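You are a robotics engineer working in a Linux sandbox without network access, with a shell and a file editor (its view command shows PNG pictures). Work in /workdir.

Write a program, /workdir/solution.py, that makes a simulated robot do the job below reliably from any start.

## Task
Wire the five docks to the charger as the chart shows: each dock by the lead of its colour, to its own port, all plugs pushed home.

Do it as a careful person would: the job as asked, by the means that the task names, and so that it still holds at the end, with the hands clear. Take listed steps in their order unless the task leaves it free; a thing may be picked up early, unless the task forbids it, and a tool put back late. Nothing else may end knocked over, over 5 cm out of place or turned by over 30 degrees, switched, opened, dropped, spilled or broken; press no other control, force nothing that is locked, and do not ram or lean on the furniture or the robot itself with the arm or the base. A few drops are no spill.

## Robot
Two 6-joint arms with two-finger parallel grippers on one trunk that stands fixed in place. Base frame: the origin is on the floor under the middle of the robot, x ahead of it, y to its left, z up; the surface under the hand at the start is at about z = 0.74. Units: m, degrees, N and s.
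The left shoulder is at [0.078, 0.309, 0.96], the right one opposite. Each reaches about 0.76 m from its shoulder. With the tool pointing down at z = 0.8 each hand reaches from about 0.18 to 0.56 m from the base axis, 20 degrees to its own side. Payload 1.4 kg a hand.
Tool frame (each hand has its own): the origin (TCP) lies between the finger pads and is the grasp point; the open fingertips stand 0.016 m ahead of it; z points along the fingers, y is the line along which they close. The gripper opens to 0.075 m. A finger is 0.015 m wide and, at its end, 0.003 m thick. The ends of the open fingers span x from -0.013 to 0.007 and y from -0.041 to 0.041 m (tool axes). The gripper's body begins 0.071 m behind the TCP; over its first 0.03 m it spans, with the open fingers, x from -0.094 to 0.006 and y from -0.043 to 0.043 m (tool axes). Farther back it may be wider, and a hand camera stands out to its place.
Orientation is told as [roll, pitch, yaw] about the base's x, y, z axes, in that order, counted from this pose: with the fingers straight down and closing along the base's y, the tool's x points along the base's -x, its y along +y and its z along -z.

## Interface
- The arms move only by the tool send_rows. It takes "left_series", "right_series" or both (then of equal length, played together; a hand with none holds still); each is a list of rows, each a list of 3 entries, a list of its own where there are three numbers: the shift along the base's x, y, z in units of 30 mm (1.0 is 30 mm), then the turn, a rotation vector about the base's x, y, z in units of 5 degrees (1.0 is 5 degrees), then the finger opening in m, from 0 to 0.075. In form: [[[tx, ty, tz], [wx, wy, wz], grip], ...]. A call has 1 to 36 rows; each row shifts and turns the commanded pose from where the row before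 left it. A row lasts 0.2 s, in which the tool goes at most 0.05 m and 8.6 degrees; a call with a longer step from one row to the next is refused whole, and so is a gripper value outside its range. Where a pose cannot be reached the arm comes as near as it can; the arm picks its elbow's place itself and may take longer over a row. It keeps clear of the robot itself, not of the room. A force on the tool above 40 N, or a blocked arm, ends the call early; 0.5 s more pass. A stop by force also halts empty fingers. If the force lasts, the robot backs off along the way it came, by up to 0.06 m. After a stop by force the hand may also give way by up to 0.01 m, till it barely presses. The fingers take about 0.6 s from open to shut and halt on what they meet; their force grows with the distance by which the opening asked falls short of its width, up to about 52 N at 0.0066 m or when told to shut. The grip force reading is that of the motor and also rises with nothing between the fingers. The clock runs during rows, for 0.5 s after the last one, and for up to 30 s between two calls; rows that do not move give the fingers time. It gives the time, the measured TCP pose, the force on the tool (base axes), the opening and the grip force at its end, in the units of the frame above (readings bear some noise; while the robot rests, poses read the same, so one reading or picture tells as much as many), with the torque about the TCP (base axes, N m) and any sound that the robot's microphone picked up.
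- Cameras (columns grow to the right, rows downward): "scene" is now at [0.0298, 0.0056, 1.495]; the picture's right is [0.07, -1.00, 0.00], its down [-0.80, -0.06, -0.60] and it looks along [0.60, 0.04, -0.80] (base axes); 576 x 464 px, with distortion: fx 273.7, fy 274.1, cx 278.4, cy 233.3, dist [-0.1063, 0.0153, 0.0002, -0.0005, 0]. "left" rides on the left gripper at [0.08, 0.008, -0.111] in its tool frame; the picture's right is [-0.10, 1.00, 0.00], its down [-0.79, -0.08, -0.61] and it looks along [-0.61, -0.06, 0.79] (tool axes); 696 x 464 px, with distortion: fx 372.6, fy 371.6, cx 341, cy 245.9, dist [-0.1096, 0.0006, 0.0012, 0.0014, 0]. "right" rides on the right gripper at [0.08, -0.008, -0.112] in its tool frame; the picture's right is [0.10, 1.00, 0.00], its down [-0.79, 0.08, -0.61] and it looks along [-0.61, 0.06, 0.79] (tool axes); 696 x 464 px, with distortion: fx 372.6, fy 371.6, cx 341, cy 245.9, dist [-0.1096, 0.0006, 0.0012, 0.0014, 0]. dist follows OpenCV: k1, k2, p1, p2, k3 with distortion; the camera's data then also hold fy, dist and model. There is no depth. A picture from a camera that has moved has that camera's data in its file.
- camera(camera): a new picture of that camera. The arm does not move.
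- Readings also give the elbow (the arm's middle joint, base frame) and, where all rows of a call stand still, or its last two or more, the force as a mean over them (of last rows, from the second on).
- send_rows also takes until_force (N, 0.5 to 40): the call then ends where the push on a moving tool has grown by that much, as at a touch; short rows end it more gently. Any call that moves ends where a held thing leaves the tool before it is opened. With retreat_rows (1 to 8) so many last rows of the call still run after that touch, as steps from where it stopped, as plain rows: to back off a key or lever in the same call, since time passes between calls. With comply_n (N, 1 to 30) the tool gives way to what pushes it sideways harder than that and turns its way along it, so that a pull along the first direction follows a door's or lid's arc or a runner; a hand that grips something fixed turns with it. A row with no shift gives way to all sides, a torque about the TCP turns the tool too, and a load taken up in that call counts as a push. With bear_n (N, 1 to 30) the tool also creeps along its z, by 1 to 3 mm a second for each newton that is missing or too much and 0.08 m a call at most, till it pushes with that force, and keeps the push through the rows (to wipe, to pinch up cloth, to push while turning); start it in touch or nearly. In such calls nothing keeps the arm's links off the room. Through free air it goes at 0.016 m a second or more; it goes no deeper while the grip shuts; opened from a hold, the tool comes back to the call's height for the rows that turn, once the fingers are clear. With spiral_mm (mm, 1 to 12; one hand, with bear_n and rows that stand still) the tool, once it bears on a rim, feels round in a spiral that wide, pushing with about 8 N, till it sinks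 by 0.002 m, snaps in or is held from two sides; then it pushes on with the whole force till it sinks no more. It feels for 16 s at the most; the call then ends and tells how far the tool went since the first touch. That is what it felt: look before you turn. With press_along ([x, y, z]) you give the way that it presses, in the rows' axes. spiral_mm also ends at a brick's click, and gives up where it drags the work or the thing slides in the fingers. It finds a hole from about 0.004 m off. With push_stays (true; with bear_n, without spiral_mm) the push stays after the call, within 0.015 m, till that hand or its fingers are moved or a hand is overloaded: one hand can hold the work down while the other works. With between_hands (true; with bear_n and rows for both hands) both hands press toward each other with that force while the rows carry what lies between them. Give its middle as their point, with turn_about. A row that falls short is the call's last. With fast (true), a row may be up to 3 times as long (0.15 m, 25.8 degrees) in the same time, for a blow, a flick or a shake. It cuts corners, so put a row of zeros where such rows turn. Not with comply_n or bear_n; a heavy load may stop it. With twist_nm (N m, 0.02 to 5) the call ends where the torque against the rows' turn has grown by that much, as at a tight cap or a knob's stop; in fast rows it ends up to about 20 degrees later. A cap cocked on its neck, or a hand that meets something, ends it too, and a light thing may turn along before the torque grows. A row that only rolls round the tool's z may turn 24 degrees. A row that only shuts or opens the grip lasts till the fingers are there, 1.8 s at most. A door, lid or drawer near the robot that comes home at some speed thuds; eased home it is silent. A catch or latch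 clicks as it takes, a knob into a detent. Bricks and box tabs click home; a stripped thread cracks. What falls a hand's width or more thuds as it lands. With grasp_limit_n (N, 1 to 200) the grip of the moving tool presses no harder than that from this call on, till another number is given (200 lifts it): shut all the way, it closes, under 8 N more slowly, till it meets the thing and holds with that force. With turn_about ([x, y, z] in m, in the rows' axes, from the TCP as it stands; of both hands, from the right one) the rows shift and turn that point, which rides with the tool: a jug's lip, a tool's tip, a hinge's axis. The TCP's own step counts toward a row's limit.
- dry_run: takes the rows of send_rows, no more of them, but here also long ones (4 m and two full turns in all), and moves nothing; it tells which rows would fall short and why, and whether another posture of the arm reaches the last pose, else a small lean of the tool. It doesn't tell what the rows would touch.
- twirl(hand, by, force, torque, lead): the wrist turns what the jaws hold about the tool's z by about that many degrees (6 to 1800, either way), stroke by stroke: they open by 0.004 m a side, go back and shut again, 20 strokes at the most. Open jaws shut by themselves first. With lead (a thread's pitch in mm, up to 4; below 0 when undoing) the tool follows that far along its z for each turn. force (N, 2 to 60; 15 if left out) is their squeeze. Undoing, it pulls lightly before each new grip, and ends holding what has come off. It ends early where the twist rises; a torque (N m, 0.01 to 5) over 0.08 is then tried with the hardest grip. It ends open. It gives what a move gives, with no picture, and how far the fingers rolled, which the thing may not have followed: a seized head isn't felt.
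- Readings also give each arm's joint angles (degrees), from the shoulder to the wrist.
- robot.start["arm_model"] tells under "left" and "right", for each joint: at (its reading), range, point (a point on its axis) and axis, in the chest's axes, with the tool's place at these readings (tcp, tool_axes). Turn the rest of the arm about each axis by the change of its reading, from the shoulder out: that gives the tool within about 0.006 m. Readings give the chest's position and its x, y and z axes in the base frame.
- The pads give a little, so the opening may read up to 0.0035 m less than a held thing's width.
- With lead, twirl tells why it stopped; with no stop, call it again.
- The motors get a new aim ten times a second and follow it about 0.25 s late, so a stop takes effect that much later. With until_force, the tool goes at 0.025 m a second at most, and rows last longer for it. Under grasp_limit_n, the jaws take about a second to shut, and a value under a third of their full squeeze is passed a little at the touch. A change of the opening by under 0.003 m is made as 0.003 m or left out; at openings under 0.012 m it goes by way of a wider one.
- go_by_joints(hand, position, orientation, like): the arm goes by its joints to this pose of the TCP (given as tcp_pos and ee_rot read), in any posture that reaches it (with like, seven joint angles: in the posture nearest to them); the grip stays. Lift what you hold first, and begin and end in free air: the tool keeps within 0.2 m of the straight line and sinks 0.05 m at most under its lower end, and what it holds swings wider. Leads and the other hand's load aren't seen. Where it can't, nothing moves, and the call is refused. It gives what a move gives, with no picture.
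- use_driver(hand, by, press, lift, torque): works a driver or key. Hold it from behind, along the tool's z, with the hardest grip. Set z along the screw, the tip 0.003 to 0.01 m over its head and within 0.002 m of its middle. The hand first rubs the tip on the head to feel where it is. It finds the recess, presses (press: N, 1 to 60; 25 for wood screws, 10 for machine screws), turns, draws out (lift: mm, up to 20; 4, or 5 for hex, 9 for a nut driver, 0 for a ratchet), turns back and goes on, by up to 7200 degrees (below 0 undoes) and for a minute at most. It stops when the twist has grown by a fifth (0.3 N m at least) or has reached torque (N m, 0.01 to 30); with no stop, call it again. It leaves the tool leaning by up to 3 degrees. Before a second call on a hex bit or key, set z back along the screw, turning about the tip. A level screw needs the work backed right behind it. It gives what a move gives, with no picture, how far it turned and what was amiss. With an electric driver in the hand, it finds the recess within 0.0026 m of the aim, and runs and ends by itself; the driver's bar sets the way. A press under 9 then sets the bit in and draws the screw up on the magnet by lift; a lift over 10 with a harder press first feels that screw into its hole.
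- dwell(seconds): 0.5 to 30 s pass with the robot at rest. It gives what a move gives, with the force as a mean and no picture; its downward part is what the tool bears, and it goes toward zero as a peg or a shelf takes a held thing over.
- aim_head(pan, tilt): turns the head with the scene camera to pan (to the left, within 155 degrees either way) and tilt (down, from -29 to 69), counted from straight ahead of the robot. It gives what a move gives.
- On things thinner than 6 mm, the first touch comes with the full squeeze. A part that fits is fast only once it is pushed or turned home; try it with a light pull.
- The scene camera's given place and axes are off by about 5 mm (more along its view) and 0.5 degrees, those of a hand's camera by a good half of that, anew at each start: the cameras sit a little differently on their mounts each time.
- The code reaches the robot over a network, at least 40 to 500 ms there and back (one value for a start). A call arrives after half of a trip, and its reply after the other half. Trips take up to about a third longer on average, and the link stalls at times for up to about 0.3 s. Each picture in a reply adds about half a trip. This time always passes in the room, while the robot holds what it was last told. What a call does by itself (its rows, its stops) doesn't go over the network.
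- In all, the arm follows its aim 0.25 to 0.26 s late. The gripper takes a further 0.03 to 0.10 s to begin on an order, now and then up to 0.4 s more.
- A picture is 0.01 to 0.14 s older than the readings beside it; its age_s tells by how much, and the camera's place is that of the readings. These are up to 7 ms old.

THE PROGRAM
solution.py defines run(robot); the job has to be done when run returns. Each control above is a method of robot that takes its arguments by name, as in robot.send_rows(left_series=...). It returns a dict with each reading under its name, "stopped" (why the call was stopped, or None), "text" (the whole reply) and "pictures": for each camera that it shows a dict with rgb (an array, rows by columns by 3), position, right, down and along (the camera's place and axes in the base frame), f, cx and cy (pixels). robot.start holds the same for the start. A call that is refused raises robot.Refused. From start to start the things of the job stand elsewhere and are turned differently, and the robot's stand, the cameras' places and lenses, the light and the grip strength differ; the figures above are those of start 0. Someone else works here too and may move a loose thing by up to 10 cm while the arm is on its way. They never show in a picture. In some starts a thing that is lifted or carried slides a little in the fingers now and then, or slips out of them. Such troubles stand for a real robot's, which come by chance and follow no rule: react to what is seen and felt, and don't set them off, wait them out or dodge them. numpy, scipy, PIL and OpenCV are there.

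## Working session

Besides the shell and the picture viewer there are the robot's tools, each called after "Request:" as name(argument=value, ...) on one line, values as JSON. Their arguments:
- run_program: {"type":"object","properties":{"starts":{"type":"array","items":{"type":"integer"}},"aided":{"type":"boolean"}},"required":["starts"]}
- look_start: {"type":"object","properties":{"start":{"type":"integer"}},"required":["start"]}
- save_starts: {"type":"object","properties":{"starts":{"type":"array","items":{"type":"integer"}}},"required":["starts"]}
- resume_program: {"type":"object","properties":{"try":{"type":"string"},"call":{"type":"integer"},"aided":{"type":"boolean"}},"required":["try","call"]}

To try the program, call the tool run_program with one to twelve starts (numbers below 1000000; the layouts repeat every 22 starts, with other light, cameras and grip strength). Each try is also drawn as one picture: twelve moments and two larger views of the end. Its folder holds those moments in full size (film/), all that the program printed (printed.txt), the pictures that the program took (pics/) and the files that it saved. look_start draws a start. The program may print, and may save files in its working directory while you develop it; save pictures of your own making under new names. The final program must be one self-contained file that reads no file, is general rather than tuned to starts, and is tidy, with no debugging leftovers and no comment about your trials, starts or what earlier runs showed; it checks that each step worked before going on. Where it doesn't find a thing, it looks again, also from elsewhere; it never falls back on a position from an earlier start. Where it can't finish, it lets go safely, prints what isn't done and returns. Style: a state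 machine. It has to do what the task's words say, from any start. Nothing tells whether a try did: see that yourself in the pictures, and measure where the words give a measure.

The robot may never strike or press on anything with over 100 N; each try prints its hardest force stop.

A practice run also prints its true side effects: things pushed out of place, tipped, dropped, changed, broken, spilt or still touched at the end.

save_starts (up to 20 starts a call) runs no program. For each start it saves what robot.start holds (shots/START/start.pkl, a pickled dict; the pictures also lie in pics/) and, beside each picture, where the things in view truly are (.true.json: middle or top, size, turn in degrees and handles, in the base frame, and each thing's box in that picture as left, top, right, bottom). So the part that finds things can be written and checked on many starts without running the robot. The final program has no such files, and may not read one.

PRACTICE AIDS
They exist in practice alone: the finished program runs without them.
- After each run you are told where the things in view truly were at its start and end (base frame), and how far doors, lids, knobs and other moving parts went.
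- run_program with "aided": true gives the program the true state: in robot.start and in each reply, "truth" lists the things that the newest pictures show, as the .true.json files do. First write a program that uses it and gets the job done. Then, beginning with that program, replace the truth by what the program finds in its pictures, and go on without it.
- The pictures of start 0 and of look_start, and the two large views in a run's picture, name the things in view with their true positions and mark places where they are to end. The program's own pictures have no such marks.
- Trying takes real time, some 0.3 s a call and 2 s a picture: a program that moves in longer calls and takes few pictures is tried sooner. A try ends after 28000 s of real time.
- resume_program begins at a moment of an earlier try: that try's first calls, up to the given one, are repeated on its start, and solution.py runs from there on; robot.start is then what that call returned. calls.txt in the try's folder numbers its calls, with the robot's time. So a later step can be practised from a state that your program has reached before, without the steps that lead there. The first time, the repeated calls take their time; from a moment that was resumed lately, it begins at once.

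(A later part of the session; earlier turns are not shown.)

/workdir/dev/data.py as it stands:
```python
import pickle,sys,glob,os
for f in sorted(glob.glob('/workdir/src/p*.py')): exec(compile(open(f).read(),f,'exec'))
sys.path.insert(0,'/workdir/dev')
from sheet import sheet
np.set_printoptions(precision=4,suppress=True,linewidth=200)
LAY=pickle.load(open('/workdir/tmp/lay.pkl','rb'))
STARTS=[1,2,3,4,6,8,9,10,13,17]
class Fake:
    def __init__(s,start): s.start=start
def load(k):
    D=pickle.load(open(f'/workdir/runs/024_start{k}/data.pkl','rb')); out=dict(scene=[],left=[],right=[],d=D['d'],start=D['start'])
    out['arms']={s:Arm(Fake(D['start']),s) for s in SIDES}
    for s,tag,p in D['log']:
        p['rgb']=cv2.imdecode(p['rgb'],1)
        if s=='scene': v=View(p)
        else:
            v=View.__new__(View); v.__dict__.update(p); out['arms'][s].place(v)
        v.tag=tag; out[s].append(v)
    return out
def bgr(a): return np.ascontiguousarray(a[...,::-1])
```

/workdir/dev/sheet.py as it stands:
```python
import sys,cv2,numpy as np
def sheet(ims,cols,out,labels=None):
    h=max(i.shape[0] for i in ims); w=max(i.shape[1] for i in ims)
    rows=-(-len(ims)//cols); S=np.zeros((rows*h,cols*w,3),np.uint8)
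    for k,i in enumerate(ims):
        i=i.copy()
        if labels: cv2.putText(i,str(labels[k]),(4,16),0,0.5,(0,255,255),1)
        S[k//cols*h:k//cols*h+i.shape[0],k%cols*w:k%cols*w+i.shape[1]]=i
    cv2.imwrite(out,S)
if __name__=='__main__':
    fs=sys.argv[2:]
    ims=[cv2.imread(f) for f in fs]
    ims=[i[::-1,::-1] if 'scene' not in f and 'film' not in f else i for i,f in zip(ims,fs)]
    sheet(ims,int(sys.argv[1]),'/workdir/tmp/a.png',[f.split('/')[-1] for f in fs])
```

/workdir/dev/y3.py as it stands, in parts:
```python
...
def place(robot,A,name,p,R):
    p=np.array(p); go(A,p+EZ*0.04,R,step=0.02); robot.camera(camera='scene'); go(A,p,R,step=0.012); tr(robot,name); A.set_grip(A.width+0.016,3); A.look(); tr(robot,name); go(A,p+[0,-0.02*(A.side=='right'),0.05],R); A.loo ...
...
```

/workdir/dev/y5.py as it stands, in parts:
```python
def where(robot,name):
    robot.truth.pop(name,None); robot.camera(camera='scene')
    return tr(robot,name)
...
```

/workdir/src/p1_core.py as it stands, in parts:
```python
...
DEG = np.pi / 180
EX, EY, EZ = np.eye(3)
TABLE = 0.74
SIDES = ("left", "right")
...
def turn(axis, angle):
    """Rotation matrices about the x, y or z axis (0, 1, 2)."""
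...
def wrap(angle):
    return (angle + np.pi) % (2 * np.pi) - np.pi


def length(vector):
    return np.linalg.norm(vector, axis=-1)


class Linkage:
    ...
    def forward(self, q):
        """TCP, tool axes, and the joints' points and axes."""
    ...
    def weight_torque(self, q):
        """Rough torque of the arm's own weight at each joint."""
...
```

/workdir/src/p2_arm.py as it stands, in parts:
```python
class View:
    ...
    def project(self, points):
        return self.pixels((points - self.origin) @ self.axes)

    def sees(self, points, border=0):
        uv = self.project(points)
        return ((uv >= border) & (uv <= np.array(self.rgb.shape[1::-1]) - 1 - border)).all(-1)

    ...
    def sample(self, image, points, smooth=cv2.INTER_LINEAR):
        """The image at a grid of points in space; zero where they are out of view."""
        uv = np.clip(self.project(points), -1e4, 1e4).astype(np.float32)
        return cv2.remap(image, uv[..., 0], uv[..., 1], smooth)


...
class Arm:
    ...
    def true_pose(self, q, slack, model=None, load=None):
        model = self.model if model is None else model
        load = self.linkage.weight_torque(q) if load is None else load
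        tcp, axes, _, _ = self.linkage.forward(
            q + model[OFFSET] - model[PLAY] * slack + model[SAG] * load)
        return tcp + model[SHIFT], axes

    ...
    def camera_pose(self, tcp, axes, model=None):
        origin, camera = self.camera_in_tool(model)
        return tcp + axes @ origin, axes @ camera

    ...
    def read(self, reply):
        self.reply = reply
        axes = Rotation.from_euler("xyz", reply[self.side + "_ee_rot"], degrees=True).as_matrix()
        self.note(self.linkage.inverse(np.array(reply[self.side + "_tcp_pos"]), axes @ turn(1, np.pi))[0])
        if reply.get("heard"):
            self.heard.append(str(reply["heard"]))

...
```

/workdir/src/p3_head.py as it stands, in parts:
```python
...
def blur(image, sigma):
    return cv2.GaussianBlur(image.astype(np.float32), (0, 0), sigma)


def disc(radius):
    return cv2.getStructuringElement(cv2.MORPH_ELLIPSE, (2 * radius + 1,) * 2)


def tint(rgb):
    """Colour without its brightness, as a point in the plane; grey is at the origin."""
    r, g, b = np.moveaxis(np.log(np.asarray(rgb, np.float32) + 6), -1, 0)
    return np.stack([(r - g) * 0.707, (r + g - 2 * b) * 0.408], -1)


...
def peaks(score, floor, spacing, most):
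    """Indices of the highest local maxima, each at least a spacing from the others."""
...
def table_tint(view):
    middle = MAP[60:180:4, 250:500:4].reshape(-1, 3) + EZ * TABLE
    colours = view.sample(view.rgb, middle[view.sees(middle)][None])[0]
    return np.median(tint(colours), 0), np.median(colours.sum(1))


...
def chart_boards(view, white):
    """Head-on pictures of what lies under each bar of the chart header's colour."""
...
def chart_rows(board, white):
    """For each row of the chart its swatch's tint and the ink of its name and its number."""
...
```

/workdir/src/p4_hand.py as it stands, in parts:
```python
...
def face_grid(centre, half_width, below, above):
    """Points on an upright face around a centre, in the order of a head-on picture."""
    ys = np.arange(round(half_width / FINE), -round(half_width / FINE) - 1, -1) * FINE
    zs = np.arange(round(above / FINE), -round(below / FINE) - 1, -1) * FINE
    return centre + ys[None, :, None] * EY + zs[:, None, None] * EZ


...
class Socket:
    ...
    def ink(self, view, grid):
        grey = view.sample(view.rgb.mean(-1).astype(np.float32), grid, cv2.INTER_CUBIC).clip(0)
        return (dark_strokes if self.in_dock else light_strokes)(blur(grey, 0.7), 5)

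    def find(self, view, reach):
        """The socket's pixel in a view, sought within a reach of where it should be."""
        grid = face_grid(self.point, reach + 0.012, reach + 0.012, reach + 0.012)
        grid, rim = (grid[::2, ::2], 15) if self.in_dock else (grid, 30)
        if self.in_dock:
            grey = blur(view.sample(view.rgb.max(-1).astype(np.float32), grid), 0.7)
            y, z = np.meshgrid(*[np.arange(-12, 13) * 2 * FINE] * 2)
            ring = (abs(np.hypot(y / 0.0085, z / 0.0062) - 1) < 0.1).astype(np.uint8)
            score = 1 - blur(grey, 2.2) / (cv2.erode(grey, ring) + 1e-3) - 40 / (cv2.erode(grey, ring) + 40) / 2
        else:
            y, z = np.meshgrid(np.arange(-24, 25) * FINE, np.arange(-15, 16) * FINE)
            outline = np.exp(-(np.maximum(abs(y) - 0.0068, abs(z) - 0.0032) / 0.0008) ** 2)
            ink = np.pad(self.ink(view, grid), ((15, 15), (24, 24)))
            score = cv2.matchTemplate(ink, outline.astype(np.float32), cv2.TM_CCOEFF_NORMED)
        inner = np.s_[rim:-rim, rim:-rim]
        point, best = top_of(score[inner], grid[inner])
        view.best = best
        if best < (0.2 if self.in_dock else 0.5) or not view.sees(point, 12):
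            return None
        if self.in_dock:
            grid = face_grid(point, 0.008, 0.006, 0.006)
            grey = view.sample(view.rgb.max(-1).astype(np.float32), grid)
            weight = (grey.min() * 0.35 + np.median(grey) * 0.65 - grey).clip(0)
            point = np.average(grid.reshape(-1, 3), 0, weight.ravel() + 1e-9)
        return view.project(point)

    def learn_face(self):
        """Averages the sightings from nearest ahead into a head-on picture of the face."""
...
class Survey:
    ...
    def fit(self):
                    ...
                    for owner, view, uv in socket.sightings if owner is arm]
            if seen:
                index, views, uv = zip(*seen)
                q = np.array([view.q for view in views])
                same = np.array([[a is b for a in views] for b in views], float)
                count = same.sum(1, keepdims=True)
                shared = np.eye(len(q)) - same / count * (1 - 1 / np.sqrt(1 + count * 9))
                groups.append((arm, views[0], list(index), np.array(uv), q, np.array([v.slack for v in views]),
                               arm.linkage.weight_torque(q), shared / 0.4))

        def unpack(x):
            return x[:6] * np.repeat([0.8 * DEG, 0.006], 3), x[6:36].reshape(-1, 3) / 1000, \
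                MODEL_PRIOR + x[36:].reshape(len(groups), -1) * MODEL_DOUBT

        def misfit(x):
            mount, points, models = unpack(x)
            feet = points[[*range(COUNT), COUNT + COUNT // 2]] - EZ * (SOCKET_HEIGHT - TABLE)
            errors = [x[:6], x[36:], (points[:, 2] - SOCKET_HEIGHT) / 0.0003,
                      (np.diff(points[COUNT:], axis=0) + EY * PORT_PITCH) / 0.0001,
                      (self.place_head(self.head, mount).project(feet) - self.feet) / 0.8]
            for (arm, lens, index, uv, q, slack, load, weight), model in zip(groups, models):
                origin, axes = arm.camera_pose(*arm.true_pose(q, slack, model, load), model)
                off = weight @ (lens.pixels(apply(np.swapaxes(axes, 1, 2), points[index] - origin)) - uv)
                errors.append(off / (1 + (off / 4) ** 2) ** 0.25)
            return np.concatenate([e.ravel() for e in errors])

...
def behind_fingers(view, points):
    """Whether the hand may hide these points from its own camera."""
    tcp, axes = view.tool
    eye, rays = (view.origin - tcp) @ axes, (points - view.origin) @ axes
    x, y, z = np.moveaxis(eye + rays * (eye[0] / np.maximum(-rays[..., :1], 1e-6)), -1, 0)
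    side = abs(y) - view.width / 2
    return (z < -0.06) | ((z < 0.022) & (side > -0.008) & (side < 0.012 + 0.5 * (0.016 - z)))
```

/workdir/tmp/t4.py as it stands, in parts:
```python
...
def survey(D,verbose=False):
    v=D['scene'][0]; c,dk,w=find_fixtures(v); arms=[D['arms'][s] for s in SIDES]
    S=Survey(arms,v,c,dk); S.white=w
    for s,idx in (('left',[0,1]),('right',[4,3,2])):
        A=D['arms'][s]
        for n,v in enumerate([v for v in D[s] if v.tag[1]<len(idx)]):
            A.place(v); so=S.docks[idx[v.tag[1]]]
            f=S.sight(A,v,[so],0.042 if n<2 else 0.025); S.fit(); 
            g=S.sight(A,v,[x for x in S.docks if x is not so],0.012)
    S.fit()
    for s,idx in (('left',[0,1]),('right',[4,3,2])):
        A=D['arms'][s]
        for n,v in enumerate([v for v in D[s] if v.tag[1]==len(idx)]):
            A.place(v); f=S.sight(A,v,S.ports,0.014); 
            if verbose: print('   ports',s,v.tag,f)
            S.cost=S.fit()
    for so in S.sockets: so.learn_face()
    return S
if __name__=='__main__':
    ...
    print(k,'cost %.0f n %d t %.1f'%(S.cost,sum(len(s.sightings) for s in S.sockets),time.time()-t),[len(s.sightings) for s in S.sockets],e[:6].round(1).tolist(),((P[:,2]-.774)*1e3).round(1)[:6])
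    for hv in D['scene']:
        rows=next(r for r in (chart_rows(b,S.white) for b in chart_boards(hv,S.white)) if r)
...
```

View /workdir/tmp/a.png

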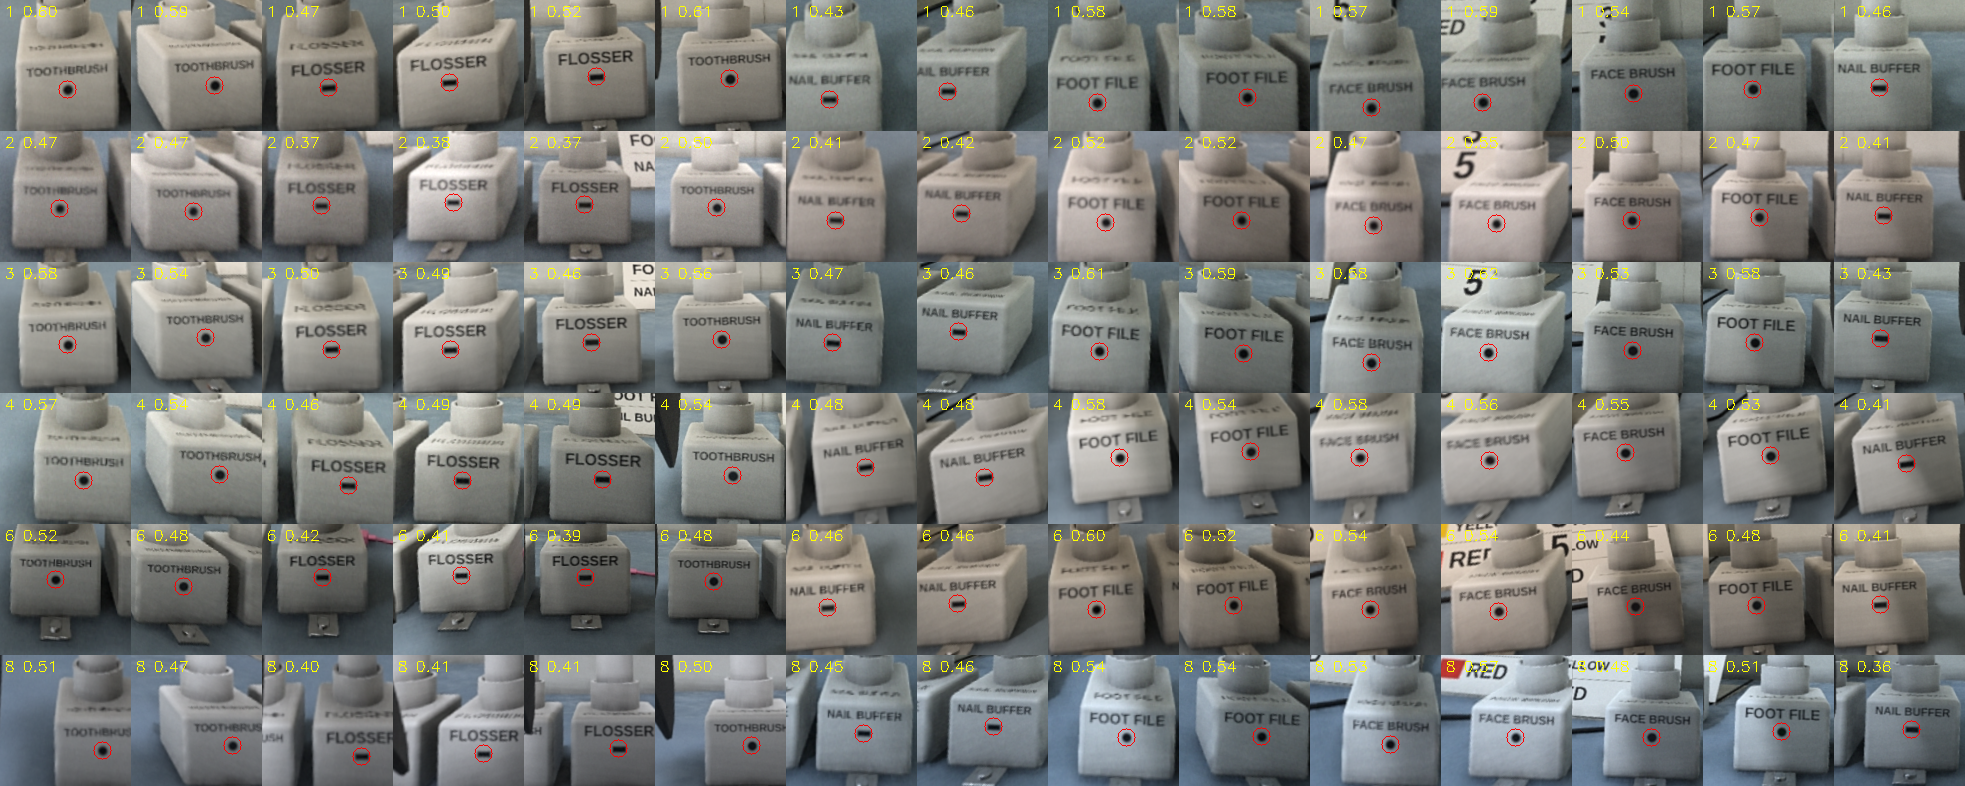

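```bash
cd /workdir && python3 - <<'E'
s=open('src/p4_hand.py').read()
s=s.replace("""                origin, axes = arm.camera_pose(*arm.true_pose(q, slack, model, load), model)
""","""                tcp, axes = arm.true_pose(q, slack, model, load)
                errors.append((tcp.mean(0) - told) / 0.005)
                origin, axes = arm.camera_pose(tcp, axes, model)
""")
s=s.replace("for (arm, lens, index, uv, q, slack, load, weight), model","for (arm, lens, index, uv, q, slack, load, told, weight), model")
s=s.replace("arm.linkage.weight_torque(q), shared / 0.4))","arm.linkage.weight_torque(q), arm.linkage.forward(q)[0].mean(0), shared / 0.4))")
open('src/p4_hand.py','w').write(s)
s=open('tmp/t4.py').read()
s=s.replace("    for so in S.sockets: so.learn_face()","    for so in S.sockets:\n        if so.sightings: so.learn_face()")
open('tmp/t4.py','w').write(s)
E
cat > tmp/t5.py <<'E'
__name__='x'
exec(open('/workdir/tmp/t4.py').read())
ims=[];lab=[]
for k in [6,8,9,10]:
    D=load(k); S=survey(D)
    for s,n in (('left',2),('right',3)):
        for v in D[s]:
            if v.tag[1]!=n: continue
            g=face_grid(S.ports[2].point,0.1,0.02,0.03); sc=[]
            im=bgr(v.sample(v.rgb,g)); 
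            for so in S.ports:
                uv=so.find(v,0.014); sc.append('%.2f%s'%(v.best,'h' if behind_fingers(v,so.point+EZ*0.012) else ' '))
            ink=S.ports[0].ink(v,g)
            ims.append(np.vstack([im,(ink*300).clip(0,255).astype(np.uint8)[...,None].repeat(3,2)])); lab.append(str(k)+' '+' '.join(sc))
sheet(ims,4,'/workdir/tmp/a.png',lab)
E
python3 tmp/t5.py
```

```text
(no output)
```

View /workdir/tmp/a.png

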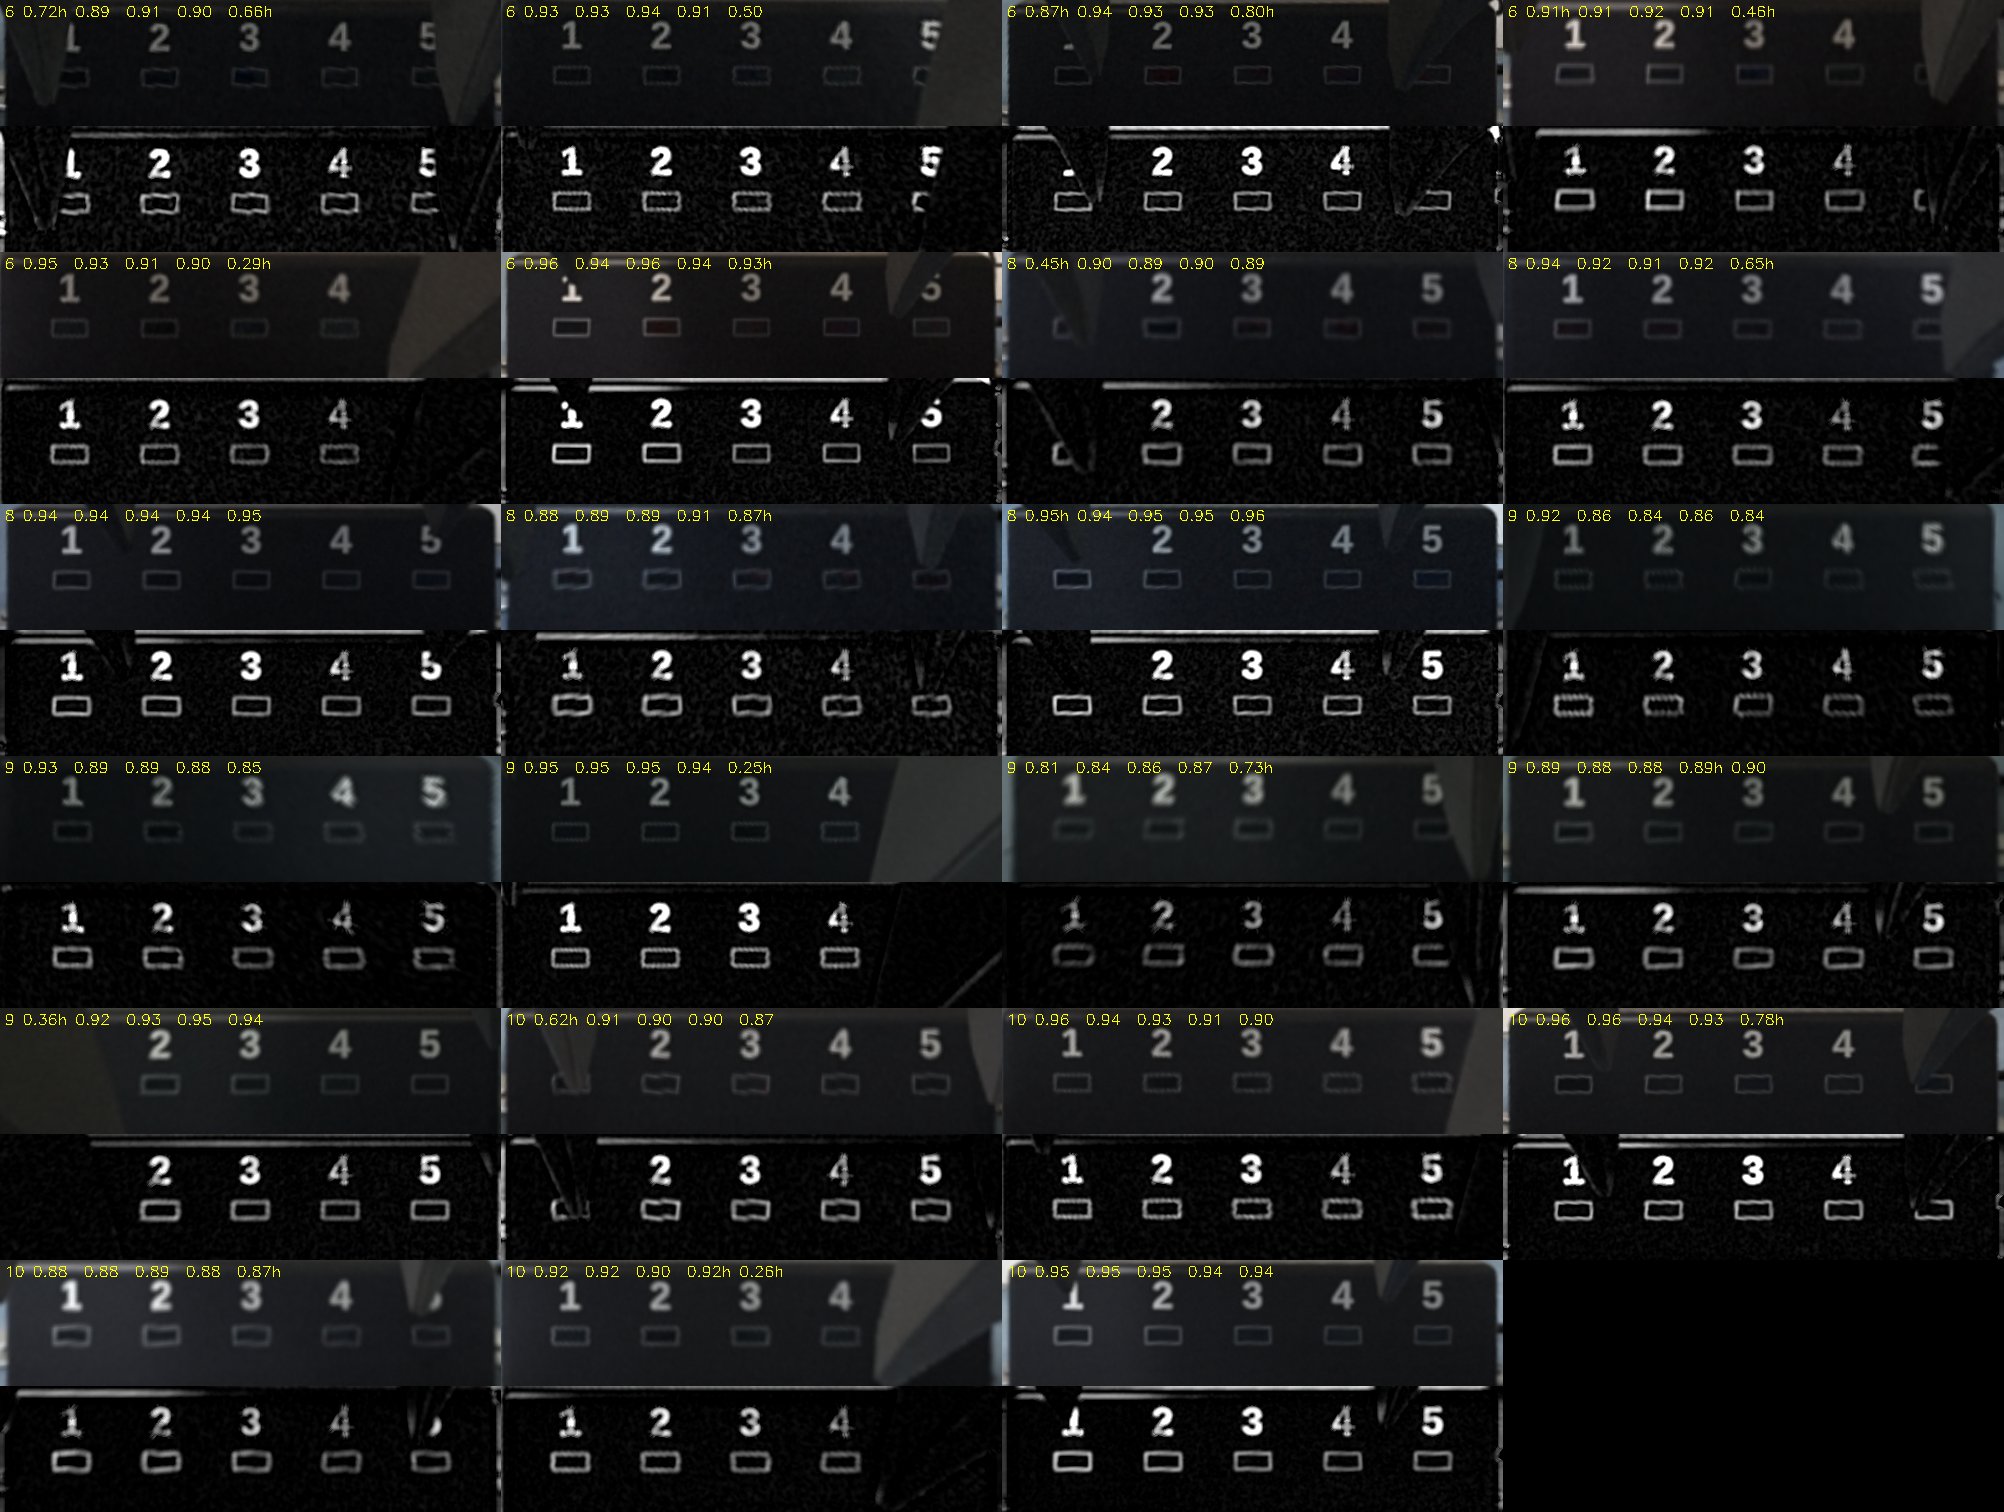

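```bash
cd /workdir && sed -i 's/(blur(grey, 0.7), 5)/(blur(grey, 0.7), 7)/; s/(0.2 if self.in_dock else 0.5)/(0.25 if self.in_dock else 0.75)/' src/p4_hand.py && python3 - <<'E'
s=open('/workdir/tmp/t4.py').read()
s=s.replace("    for hv in D['scene']:","    if not all(s.sightings for s in S.sockets): continue\n    for hv in D['scene'][:1]:")
open('/workdir/tmp/t4.py','w').write(s)
E
python3 tmp/t4.py | sed 's/np.float[36][24]//g; s/array//g' | sed -E 's/([0-9]\.[0-9]{2})[0-9]+/\1/g'
```

```text
1 cost 7 n 48 t 3.2 [4, 3, 6, 6, 4, 4, 6, 6, 6, 3] [[-0.7, -1.4], [-1.9, -1.5], [-0.9, -1.6], [-0.4, -2.5], [0.9, -3.2], [-3.4, -1.1]] [ 0.  0. -0.  0.  0. -0.]
     (([0, 1, 2, 3, 4]), (0.81)) [0.65 0.89 0.88 0.67 0.73] (([1, 0, 3, 2, 4]), (0.28))
2 cost 8 n 40 t 2.8 [4, 4, 5, 6, 5, 2, 4, 4, 4, 2] [[-5.3, -1.2], [-5.4, -1.0], [-4.3, -0.3], [-3.0, -0.2], [-2.5, -0.1], [-5.0, -0.0]] [ 0.   0.  -0.1  0.1  0.   0. ]
     (([0, 1, 2, 3, 4]), (0.97)) [0.89 0.94 0.86 0.78 0.86] (([1, 0, 3, 2, 4]), (0.27))
3 cost 5 n 47 t 3.0 [4, 4, 4, 5, 4, 5, 6, 6, 5, 4] [[-1.3, -0.9], [-2.5, -0.5], [-0.4, 0.5], [0.3, -0.1], [2.0, -0.7], [-2.2, 0.6]] [ 0.1 -0.  -0.  -0.   0.1 -0. ]
     (([0, 1, 2, 3, 4]), (0.96)) [0.86 0.92 0.81 0.95 0.82] (([1, 0, 3, 2, 4]), (0.27))
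4 cost 11 n 40 t 3.0 [4, 3, 3, 6, 4, 1, 6, 6, 5, 2] [[1.0, 1.0], [-0.7, 0.4], [-4.2, 0.5], [-2.2, 0.2], [-0.5, -0.2], [-4.4, 0.9]] [ 0.  -0.  -0.1  0.1  0.  -0. ]
     (([0, 1, 2, 3, 4]), (0.92)) [0.71 0.94 0.76 0.92 0.65] (([1, 0, 3, 2, 4]), (0.25))
6 cost 9 n 44 t 3.0 [3, 3, 6, 7, 4, 3, 6, 6, 6, 0] [[-2.8, -2.0], [-2.3, -1.9], [-2.5, -2.4], [-1.8, -2.9], [-0.4, -3.3], [-4.1, -2.8]] [-0.   0.1 -0.   0.1 -0.1 -0. ]
8 cost 8 n 42 t 3.1 [4, 4, 4, 6, 4, 2, 5, 5, 5, 3] [[0.9, 0.1], [0.1, 0.2], [0.3, 2.8], [0.7, 2.6], [1.1, 2.5], [-0.5, 2.8]] [ 0.1  0.  -0.   0.   0.  -0. ]
     (([0, 1, 2, 3, 4]), (0.80)) [0.79 0.84 0.72 0.89 0.75] (([1, 0, 3, 2, 4]), (0.25))
9 cost 6 n 42 t 3.1 [3, 3, 3, 5, 4, 4, 6, 6, 5, 3] [[3.4, 1.4], [3.0, -0.2], [0.5, -1.4], [0.8, -1.7], [1.8, -2.1], [-2.0, -1.3]] [ 0.  -0.  -0.  -0.   0.1 -0. ]
     (([0, 1, 2, 3, 4]), (0.78)) [0.9  0.94 0.72 0.95 0.91] (([1, 0, 3, 2, 4]), (0.28))
10 cost 8 n 50 t 3.4 [4, 3, 6, 7, 4, 5, 6, 6, 5, 4] [[-2.3, -3.6], [-2.2, -3.0], [-3.5, -2.5], [-2.3, -2.3], [-1.0, -2.4], [-3.2, -3.2]] [ 0.   0.  -0.1  0.2 -0.  -0. ]
     (([0, 1, 2, 3, 4]), (0.78)) [0.6  0.86 0.77 0.84 0.76] (([1, 0, 3, 2, 4]), (0.26))
13 cost 11 n 41 t 3.0 [3, 4, 5, 6, 3, 2, 6, 6, 6, 0] [[-3.9, 0.4], [-4.3, 0.2], [-5.1, -0.8], [-3.7, -1.2], [-2.8, -1.4], [-6.4, -0.2]] [ 0.  0. -0.  0.  0. -0.]
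17 cost 9 n 42 t 2.9 [4, 3, 5, 6, 4, 2, 6, 6, 6, 0] [[-2.1, 1.8], [-3.6, 1.5], [-3.9, 2.2], [-3.1, 2.3], [-3.2, 2.5], [-4.9, 2.4]] [ 0.1  0.  -0.   0.   0.  -0. ]
```

View /workdir/tmp/a.png

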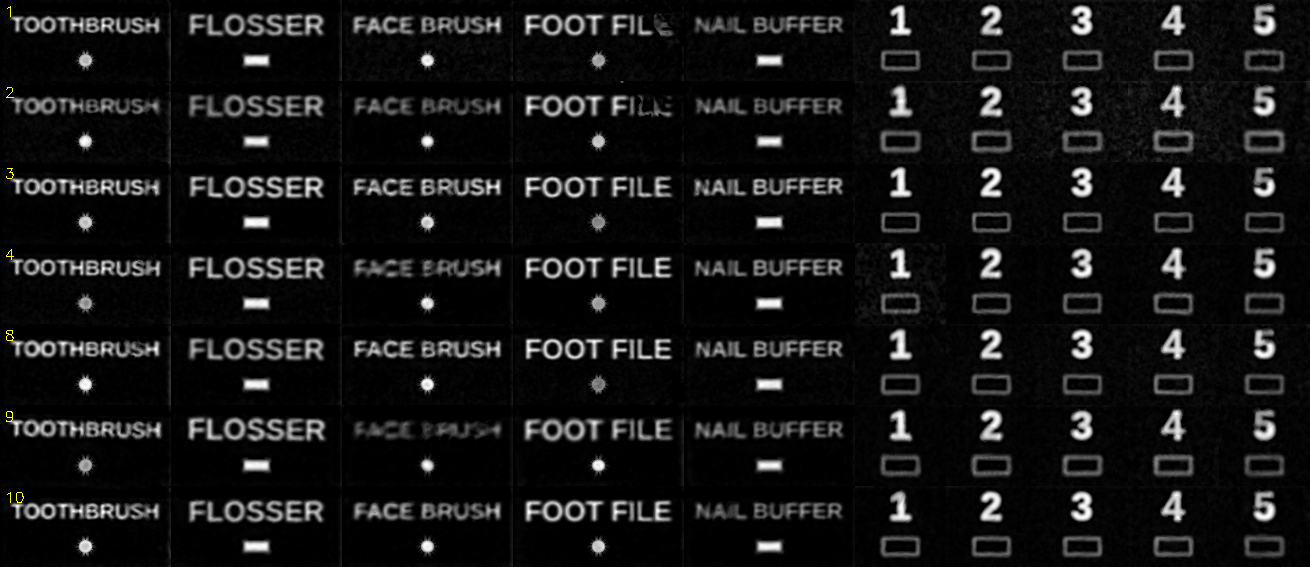

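```bash
cd /workdir && python3 - <<'E'
exec(open('/workdir/dev/data.py').read())
print(LAY[1].keys(), list(LAY[1]['T'].keys()))
print(LAY[1]['T']['red small plug'])
D=load(3); v=D['left'][2]; c=LAY[3]['T']['yellow flat plug']['centre']
ims=[]
for s in SIDES:
  for v in D[s]:
    for n,t in LAY[3]['T'].items():
        if 'plug' in n and v.sees(np.array(t['centre']),50) and length(t['centre']-v.origin)<0.2:
            u=v.project(np.array(t['centre'])).astype(int); p=np.pad(v.rgb,((80,80),(80,80),(0,0)))[u[1]:u[1]+160,u[0]:u[0]+160]
            ims.append(cv2.resize(bgr(p)[::-1,::-1],None,fx=2.5,fy=2.5,interpolation=cv2.INTER_CUBIC))
sheet(ims[:10],5,'/workdir/tmp/a.png')
E
```

```text
dict_keys(['d', 'T']) ['blue lead', 'blue flat plug', 'blue small plug', 'green lead', 'green flat plug', 'green small plug', 'pink lead', 'pink flat plug', 'pink small plug', 'yellow lead', 'yellow flat plug', 'yellow small plug', 'red lead', 'red flat plug', 'red small plug', 'cordless flosser']
{'name': 'red small plug', 'centre': [0.349, -0.329, 0.745], 'size': [0.013, 0.011, 0.044], 'yaw': -180.0, 'tilt': 90, 'foot_top_z': [0.74, 0.751], 'box': [117, 141, 156, 159]}
```

View /workdir/tmp/a.png

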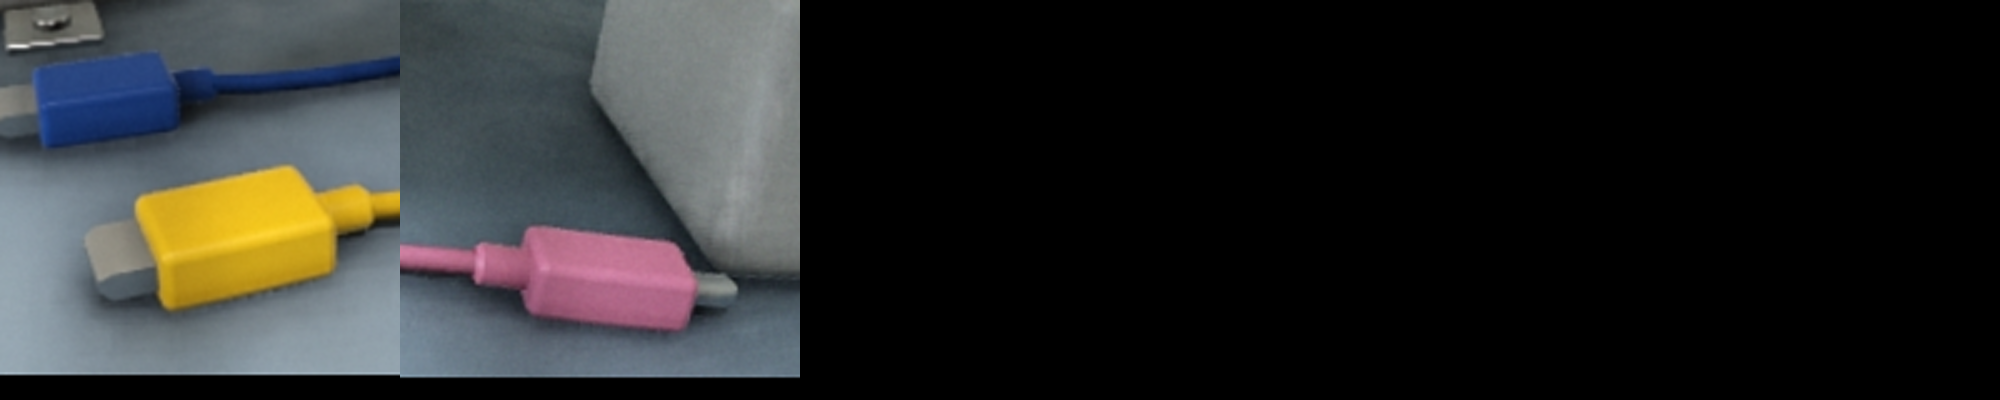

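```bash
cd /workdir && cat > src/p5_plug.py <<'E'


# ----------------------------------------------------------------------------
# Plugs: found roughly from the head, then fitted to their outline in a hand's view.
# ----------------------------------------------------------------------------

BODY, THICK = 0.027, 0.011
NOSE = BODY / 2 + 0.01                          # from the body's middle to the metal tip's end
WIDTH = {"flat": 0.017, "small": 0.013}
LYING = TABLE + THICK / 2
SIGNS = np.array(list(itertools.product((-1, 1), repeat=3)))
RING = np.stack([np.zeros(8), np.cos(np.arange(8) * np.pi / 4), np.sin(np.arange(8) * np.pi / 4)], -1)
BOOT = np.vstack([RING * 0.0036 - EX * x for x in (BODY / 2, BODY / 2 + 0.0085)])
CORD = np.vstack([RING * 0.003 - EX * (BODY / 2 + 0.008), RING * 0.0045 - EX * 0.04 - EZ * 0.002])


class Eye:
    """Tells the leads' colours in one camera, given how it shows the docks and the table."""

    def __init__(self, white, ground, colours):
        self.white, self.ground, self.colours = white, ground - white, np.array(colours)

    def shares(self, rgb):
        """For each lead, how much of its colour each pixel has."""
        hue, colours = tint(rgb) - self.white - self.ground / 2, self.colours - self.ground / 2
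        lean = hue @ colours.T / length(colours)
        return ((lean / length(colours)) * (lean == lean.max(-1, keepdims=True))
                * (lean > length(hue)[..., None] * np.cos(30 * DEG)))

    def cover(self, view, lead):
        """How much of each pixel the lead covers."""
        rgb = blur(view.rgb, 0.6)
        mask = (self.shares(rgb)[..., lead] > 0.42).astype(np.uint8)
        mask = cv2.morphologyEx(cv2.morphologyEx(mask, cv2.MORPH_OPEN, disc(1)), cv2.MORPH_CLOSE, disc(1))
        basis = np.array([[0.707, -0.707, 0], [0.408, 0.408, -0.816]])
        colour = np.exp(self.colours[lead] @ basis)
        chroma = rgb @ ((colour - colour.mean()) / np.exp(self.white @ basis)).astype(np.float32)
        low, high = cv2.erode(chroma, disc(3)), cv2.dilate(chroma, disc(3))
        edge = (chroma - low) / (high - low + 1e-3)
        return np.maximum(cv2.erode(mask, disc(2)), edge * cv2.dilate(mask, disc(1)))


class Plug:
    """A plug's place; its own x points to its tip."""

    def __init__(self, centre, yaw, width, tilt=0.0):
        self.centre, self.yaw, self.width, self.tilt = np.array(centre, float), wrap(yaw), width, tilt
        self.roll = 0.0

    @property
    def axes(self):
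        return turn(2, self.yaw) @ turn(0, self.roll) @ turn(1, -self.tilt)

    @property
    def kind(self):
        return min(WIDTH, key=lambda kind: abs(WIDTH[kind] - self.width))

    @property
    def tip(self):
        return self.centre + self.axes[:, 0] * NOSE

    def misfit(self, view, pixels, cover):
        """Difference between a lead's cover of some pixels and this plug's outline."""
        half = np.array([BODY, self.width, THICK]) / 2
        body = (SIGNS[:, None] * (half - 0.0007 * (1 - np.eye(3)))).reshape(-1, 3)
        layers = []
        for part in (body, BOOT, CORD):
            uv = view.project(self.centre + part @ self.axes.T)
            hull = uv[cv2.convexHull(uv.astype(np.float32), returnPoints=False)[:, 0]]
            out = (np.roll(hull, -1, 0) - hull)[:, ::-1] * [1, -1]
            out /= length(out)[:, None] + 1e-9
            layers.append(np.clip(0.5 - (pixels @ out.T - (hull * out).sum(1)).max(1) / 3.5, 0, 1))
        least = np.maximum(layers[0], layers[1])
        return cover - np.clip(cover, least, np.maximum(least, layers[2])), least


def window(view, cover, point, radius):
    """The pixels round a point that the fingers leave free, and the cover there."""
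    u, v = view.project(point).astype(int)
    r = int(radius * view.lens[0, 0] / max((point - view.origin) @ view.axes[:, 2], 0.08))
    rows, columns = np.mgrid[max(v - r, 0):min(v + r, cover.shape[0]), max(u - r, 0):min(u + r, cover.shape[1])]
    return np.stack([columns.ravel(), rows.ravel()], -1).astype(float), cover[rows, columns].ravel()


def fit_plug(guess, doubt, sights):
    """Refines a plug in (view, cover) pairs; doubt: of its x, y, z, yaw, width and tilt.

    Gives the plug and the share of its outline that the pictures contradict.
    """
    windows = [(view, *window(view, cover, guess.centre, 0.028)) for view, cover in sights]

    def plug(x):
        x = x * doubt
        new = Plug(guess.centre + guess.axes @ x[:3], guess.yaw + x[3], guess.width + x[4], guess.tilt + x[5])
        new.roll = guess.roll
        return new

    def misfit(x):
        return np.concatenate([plug(x).misfit(*w)[0] for w in windows] + [x])

    best = plug(least_squares(lambda x: misfit(x - 1), np.ones(6), diff_step=1e-3, max_nfev=25, xtol=1e-3).x - 1)
    errors, inside = map(np.concatenate, zip(*(best.misfit(*w) for w in windows)))
    return best, (errors ** 2 * np.where(errors < 0, 1, 0.25)).sum() / max(inside.sum(), 1)


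def plugs_in_view(view, cover, near, reach):
    """The plugs of one lead that lie on the table within a reach of a place."""
    steps = np.arange(-reach, reach, 0.001)
    grid = np.stack(np.meshgrid(near[0] + steps, near[1] + steps, [LYING], indexing="ij"), -1)[:, :, 0]
    flat = view.sample(cover, grid)
    bulk = blur(flat, 5) * cv2.dilate(cv2.erode(flat, disc(5)), disc(2))
    found = []
    for at in peaks(bulk, 0.5, 22, 3):
        centre = grid[tuple(at)]
        close = length(grid - centre) < 0.022
        centre = np.average(grid[close], 0, cv2.morphologyEx(flat, cv2.MORPH_OPEN, disc(5))[close])
        pixels = window(view, cover, centre, 0.032)
        guesses = [Plug(centre, yaw, 0.015) for yaw in np.arange(0, 360, 15) * DEG]
        errors = np.array([(guess.misfit(view, *pixels)[0] ** 2).sum() for guess in guesses])
        ends = (errors.argmin(), (errors.argmin() + 12) % 24)
        plug, error = min((fit_plug(guesses[k], [.005, .005, 1e-5, 15 * DEG, .002, 1 * DEG], [(view, cover)])
                           for k in ends), key=lambda fit: fit[1])
        plug.error = error
        if error < 0.25:
            found.append(plug)
    return found
E
cat > tmp/t6.py <<'E'
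__name__='x'
exec(open('/workdir/tmp/t4.py').read())
NAMES=['blue','green','pink','yellow','red']
def eyes(D,S):
    rows=next(r for r in (chart_rows(b,S.white) for b in chart_boards(S.head,S.white)) if r)
    cols=[r[0] for r in rows]; out={}
    for s in SIDES:
        A=D['arms'][s]; W=[];G=[]
        for so in S.docks:
            for a,v,uv in so.sightings:
                if a is A:
                    W.append(np.median(tint(v.sample(v.rgb,face_grid(so.point-EZ*0.008,0.02,0.008,0))),(0,1)))
                    G.append(table_tint(v)[0])
        out[s]=Eye(np.median(W,0),np.nanmedian(G,0),cols)
    return out
ims=[];lab=[]
for k in [1,2,3,6,10,13]:
    D=load(k); S=survey(D); E=eyes(D,S); print(k,[(e.ground.round(2)) for e in E.values()])
    for s in SIDES:
        for v in D[s]:
            D['arms'][s].place(v)
            for n,t in LAY[k]['T'].items():
                c=np.array(t['centre'])
                if 'plug' in n and v.sees(c,45) and length(c-v.origin)<0.26 and not behind_fingers(v,c):
                    t0=time.time(); cov=E[s].cover(v,NAMES.index(n.split()[0])); P=plugs_in_view(v,cov,c,0.06)
                    el=np.arcsin((v.origin-c)[2]/length(c-v.origin))/DEG
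                    print('  ',s,n,'el %.0f'%el,[(((p.centre-c)*1e3).round(1)[:2].tolist(),round(float(wrap(p.yaw-(t['yaw']+90)*DEG)/DEG),1),round(float(p.width*1e3),1),round(float(p.error),3)) for p in P],'%.2f'%(time.time()-t0))
E
python3 tmp/t6.py 2>&1 | head -90
```

```text
1 [array([-0.08, -0.13], dtype=float32), array([-0.08, -0.13], dtype=float32)]
   left blue flat plug el 37 [([-0.8, -0.4], -0.4, 15.5, 0.004)] 0.61
   left red flat plug el 40 [([-0.4, -1.6], -0.2, 15.9, 0.004)] 1.12
   left blue flat plug el 31 [([-0.5, -1.9], -0.3, 15.1, 0.024)] 1.95
   left red flat plug el 27 [([-1.0, -3.7], -0.6, 14.7, 0.071)] 1.85
   left blue flat plug el 25 [([-2.0, -2.1], -1.2, 14.3, 0.083)] 1.79
   right blue small plug el 35 [([-0.2, -1.8], 0.2, 11.6, 0.004)] 0.51
   right red small plug el 41 [([-0.3, -3.2], 0.7, 11.6, 0.004)] 0.91
   right blue small plug el 43 [([-0.9, -1.7], 2.0, 12.0, 0.031)] 1.51
   right pink small plug el 40 [([-1.2, -1.8], 0.8, 12.3, 0.015)] 0.79
   right pink small plug el 34 [([-1.2, -1.8], 1.7, 12.0, 0.003)] 1.26
   right blue small plug el 23 [([-1.0, -0.7], -2.1, 10.7, 0.029)] 1.46
   right red small plug el 32 [([-0.3, -2.4], -0.6, 11.3, 0.016)] 2.04
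2 [array([-0.08, -0.13], dtype=float32), array([-0.09, -0.15], dtype=float32)]
   left yellow flat plug el 55 [([-3.6, -1.7], 0.9, 16.0, 0.002)] 0.59
   left yellow flat plug el 45 [([-3.2, 0.2], 0.6, 16.1, 0.003)] 1.15
   left red flat plug el 40 [([-3.1, -1.3], 0.9, 15.5, 0.004)] 1.41
   left red flat plug el 30 [([-1.8, -4.0], 1.1, 15.2, 0.039)] 1.64
   left yellow flat plug el 34 [([-2.4, -5.6], 2.2, 16.1, 0.06)] 2.54
   right pink small plug el 37 [([-3.8, 0.6], 0.4, 12.0, 0.015)] 0.86
   right pink small plug el 30 [([-2.9, 0.2], 2.4, 11.5, 0.006)] 1.85
   right blue small plug el 27 [([-2.0, 0.8], -1.7, 10.7, 0.028)] 0.99
   right red small plug el 29 [([-1.5, 0.1], -1.4, 11.1, 0.03)] 1.74
3 [array([-0.07, -0.12], dtype=float32), array([-0.08, -0.14], dtype=float32)]
   left yellow flat plug el 50 [([-0.9, -0.8], -0.9, 15.7, 0.004)] 0.54
   left blue flat plug el 34 [([-1.0, 1.2], -0.5, 14.9, 0.007)] 0.42
   left yellow flat plug el 41 [([-0.7, 1.5], -0.8, 15.8, 0.002)] 1.11
   left pink flat plug el 23 [([-1.5, 1.7], -0.3, 15.6, 0.004)] 1.15
   left blue flat plug el 30 [([0.8, 0.2], 0.2, 14.7, 0.006)] 1.19
   left yellow flat plug el 38 [([1.0, -0.7], -2.1, 15.9, 0.007)] 2.51
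   left blue flat plug el 26 [([0.5, -2.5], 0.9, 14.4, 0.049)] 1.37
   left yellow flat plug el 30 [([1.0, -4.5], 0.2, 15.8, 0.07)] 3.13
   right green small plug el 55 [([-0.1, -1.7], -0.1, 11.7, 0.007)] 0.65
   right red small plug el 33 [([0.7, -1.6], -0.4, 11.4, 0.005)] 0.60
   right blue small plug el 53 [([-0.6, 1.0], 0.3, 11.8, 0.01)] 0.66
   right blue small plug el 38 [([-0.7, 1.2], 1.5, 11.3, 0.063)] 0.65
   right yellow small plug el 40 [([-0.1, 2.1], -0.3, 12.8, 0.089)] 2.78
   right pink small plug el 23 [([0.9, 0.7], 0.2, 11.1, 0.012)] 0.76
   right red small plug el 30 [([1.1, -1.8], -1.4, 11.0, 0.004)] 1.07
   right red small plug el 26 [([-1.0, -2.6], -1.4, 10.6, 0.027)] 1.18
6 [array([-0.07, -0.12], dtype=float32), array([-0.08, -0.14], dtype=float32)]
   left yellow flat plug el 52 [([-2.2, -3.7], 0.1, 15.9, 0.026)] 0.71
   left green flat plug el 56 [([-2.2, -1.8], 0.1, 15.9, 0.014)] 0.55
   left yellow flat plug el 57 [([-2.3, -1.5], 0.2, 16.0, 0.002)] 0.60
   left yellow flat plug el 45 [([-1.0, 0.1], 0.1, 16.1, 0.003)] 1.27
   left blue flat plug el 26 [([-3.1, -3.0], -0.9, 14.9, 0.008)] 0.45
   left yellow flat plug el 37 [([-0.6, -4.0], 1.8, 16.1, 0.06)] 2.97
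   right yellow small plug el 41 [([-2.8, -1.0], 1.6, 12.0, 0.058)] 3.15
   right red small plug el 42 [([-0.1, -2.3], -0.9, 11.2, 0.017)] 1.67
   right blue flat plug el 25 [([-3.3, -2.5], -1.3, 15.3, 0.008)] 0.50
   right pink small plug el 29 [([-2.5, -2.0], -0.4, 11.3, 0.003)] 1.15
   right red small plug el 36 [([0.1, -4.9], -1.7, 10.2, 0.007)] 2.64
   right blue small plug el 30 [([-0.3, -2.5], 1.3, 11.3, 0.007)] 0.84
   right red small plug el 23 [([2.0, -0.9], -2.6, 8.9, 0.027), ([2.2, -0.4], 2.8, 8.7, 0.031)] 1.94
   right blue small plug el 27 [([-0.7, -1.4], -1.0, 11.4, 0.04)] 2.26
10 [array([-0.08, -0.12], dtype=float32), array([-0.09, -0.14], dtype=float32)]
   left yellow flat plug el 42 [([-0.6, -2.1], 0.1, 15.9, 0.003)] 1.14
   left blue flat plug el 31 [([0.3, -2.8], -0.8, 15.1, 0.004)] 1.80
   left yellow flat plug el 35 [([1.0, -3.9], -0.7, 15.6, 0.012)] 1.98
   left blue flat plug el 30 [([-1.4, -4.1], 0.5, 14.7, 0.035)] 2.00
   left yellow flat plug el 28 [([-0.7, -5.0], 2.3, 15.2, 0.062)] 2.21
   right pink small plug el 41 [([-2.1, -1.4], 2.2, 12.4, 0.013)] 0.71
   right yellow small plug el 48 [([-1.7, -0.9], 1.2, 12.3, 0.057)] 2.23
   right pink small plug el 34 [([-2.4, -2.0], -1.3, 12.0, 0.004)] 2.00
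   right red small plug el 31 [([-0.8, -3.9], 2.1, 11.2, 0.004)] 1.71
   right red small plug el 28 [([-1.3, -2.5], 0.2, 10.9, 0.012)] 1.46
13 [array([-0.08, -0.15], dtype=float32), array([-0.08, -0.15], dtype=float32)]
   left blue flat plug el 35 [([-3.8, 0.6], -0.6, 15.5, 0.006)] 0.57
   left red flat plug el 37 [([-3.1, -0.8], 0.2, 15.3, 0.008)] 1.15
   left blue flat plug el 30 [([-2.6, 0.0], -1.3, 14.9, 0.008)] 1.34
   left yellow flat plug el 29 [([-2.8, -3.5], 0.6, 15.7, 0.062)] 2.78
   left blue flat plug el 26 [([-3.9, -1.4], 0.9, 13.8, 0.044)] 1.68
   right green small plug el 52 [([-2.8, -1.1], -0.4, 11.6, 0.016)] 0.97
   right red small plug el 56 [([-3.2, -1.9], 0.1, 11.9, 0.003)] 0.74
   right yellow small plug el 43 [([-2.3, -1.3], 0.0, 11.8, 0.004)] 1.34
   right red small plug el 47 [([-3.1, -2.7], -0.2, 12.0, 0.004)] 1.44
   right blue small plug el 42 [([-4.6, 1.6], 1.2, 12.2, 0.084)] 2.29
   right pink small plug el 26 [([-7.4, 0.0], -6.4, 4.7, 0.041)] 1.75
   right yellow small plug el 33 [([-2.0, -0.3], 0.6, 11.4, 0.009)] 2.47
```

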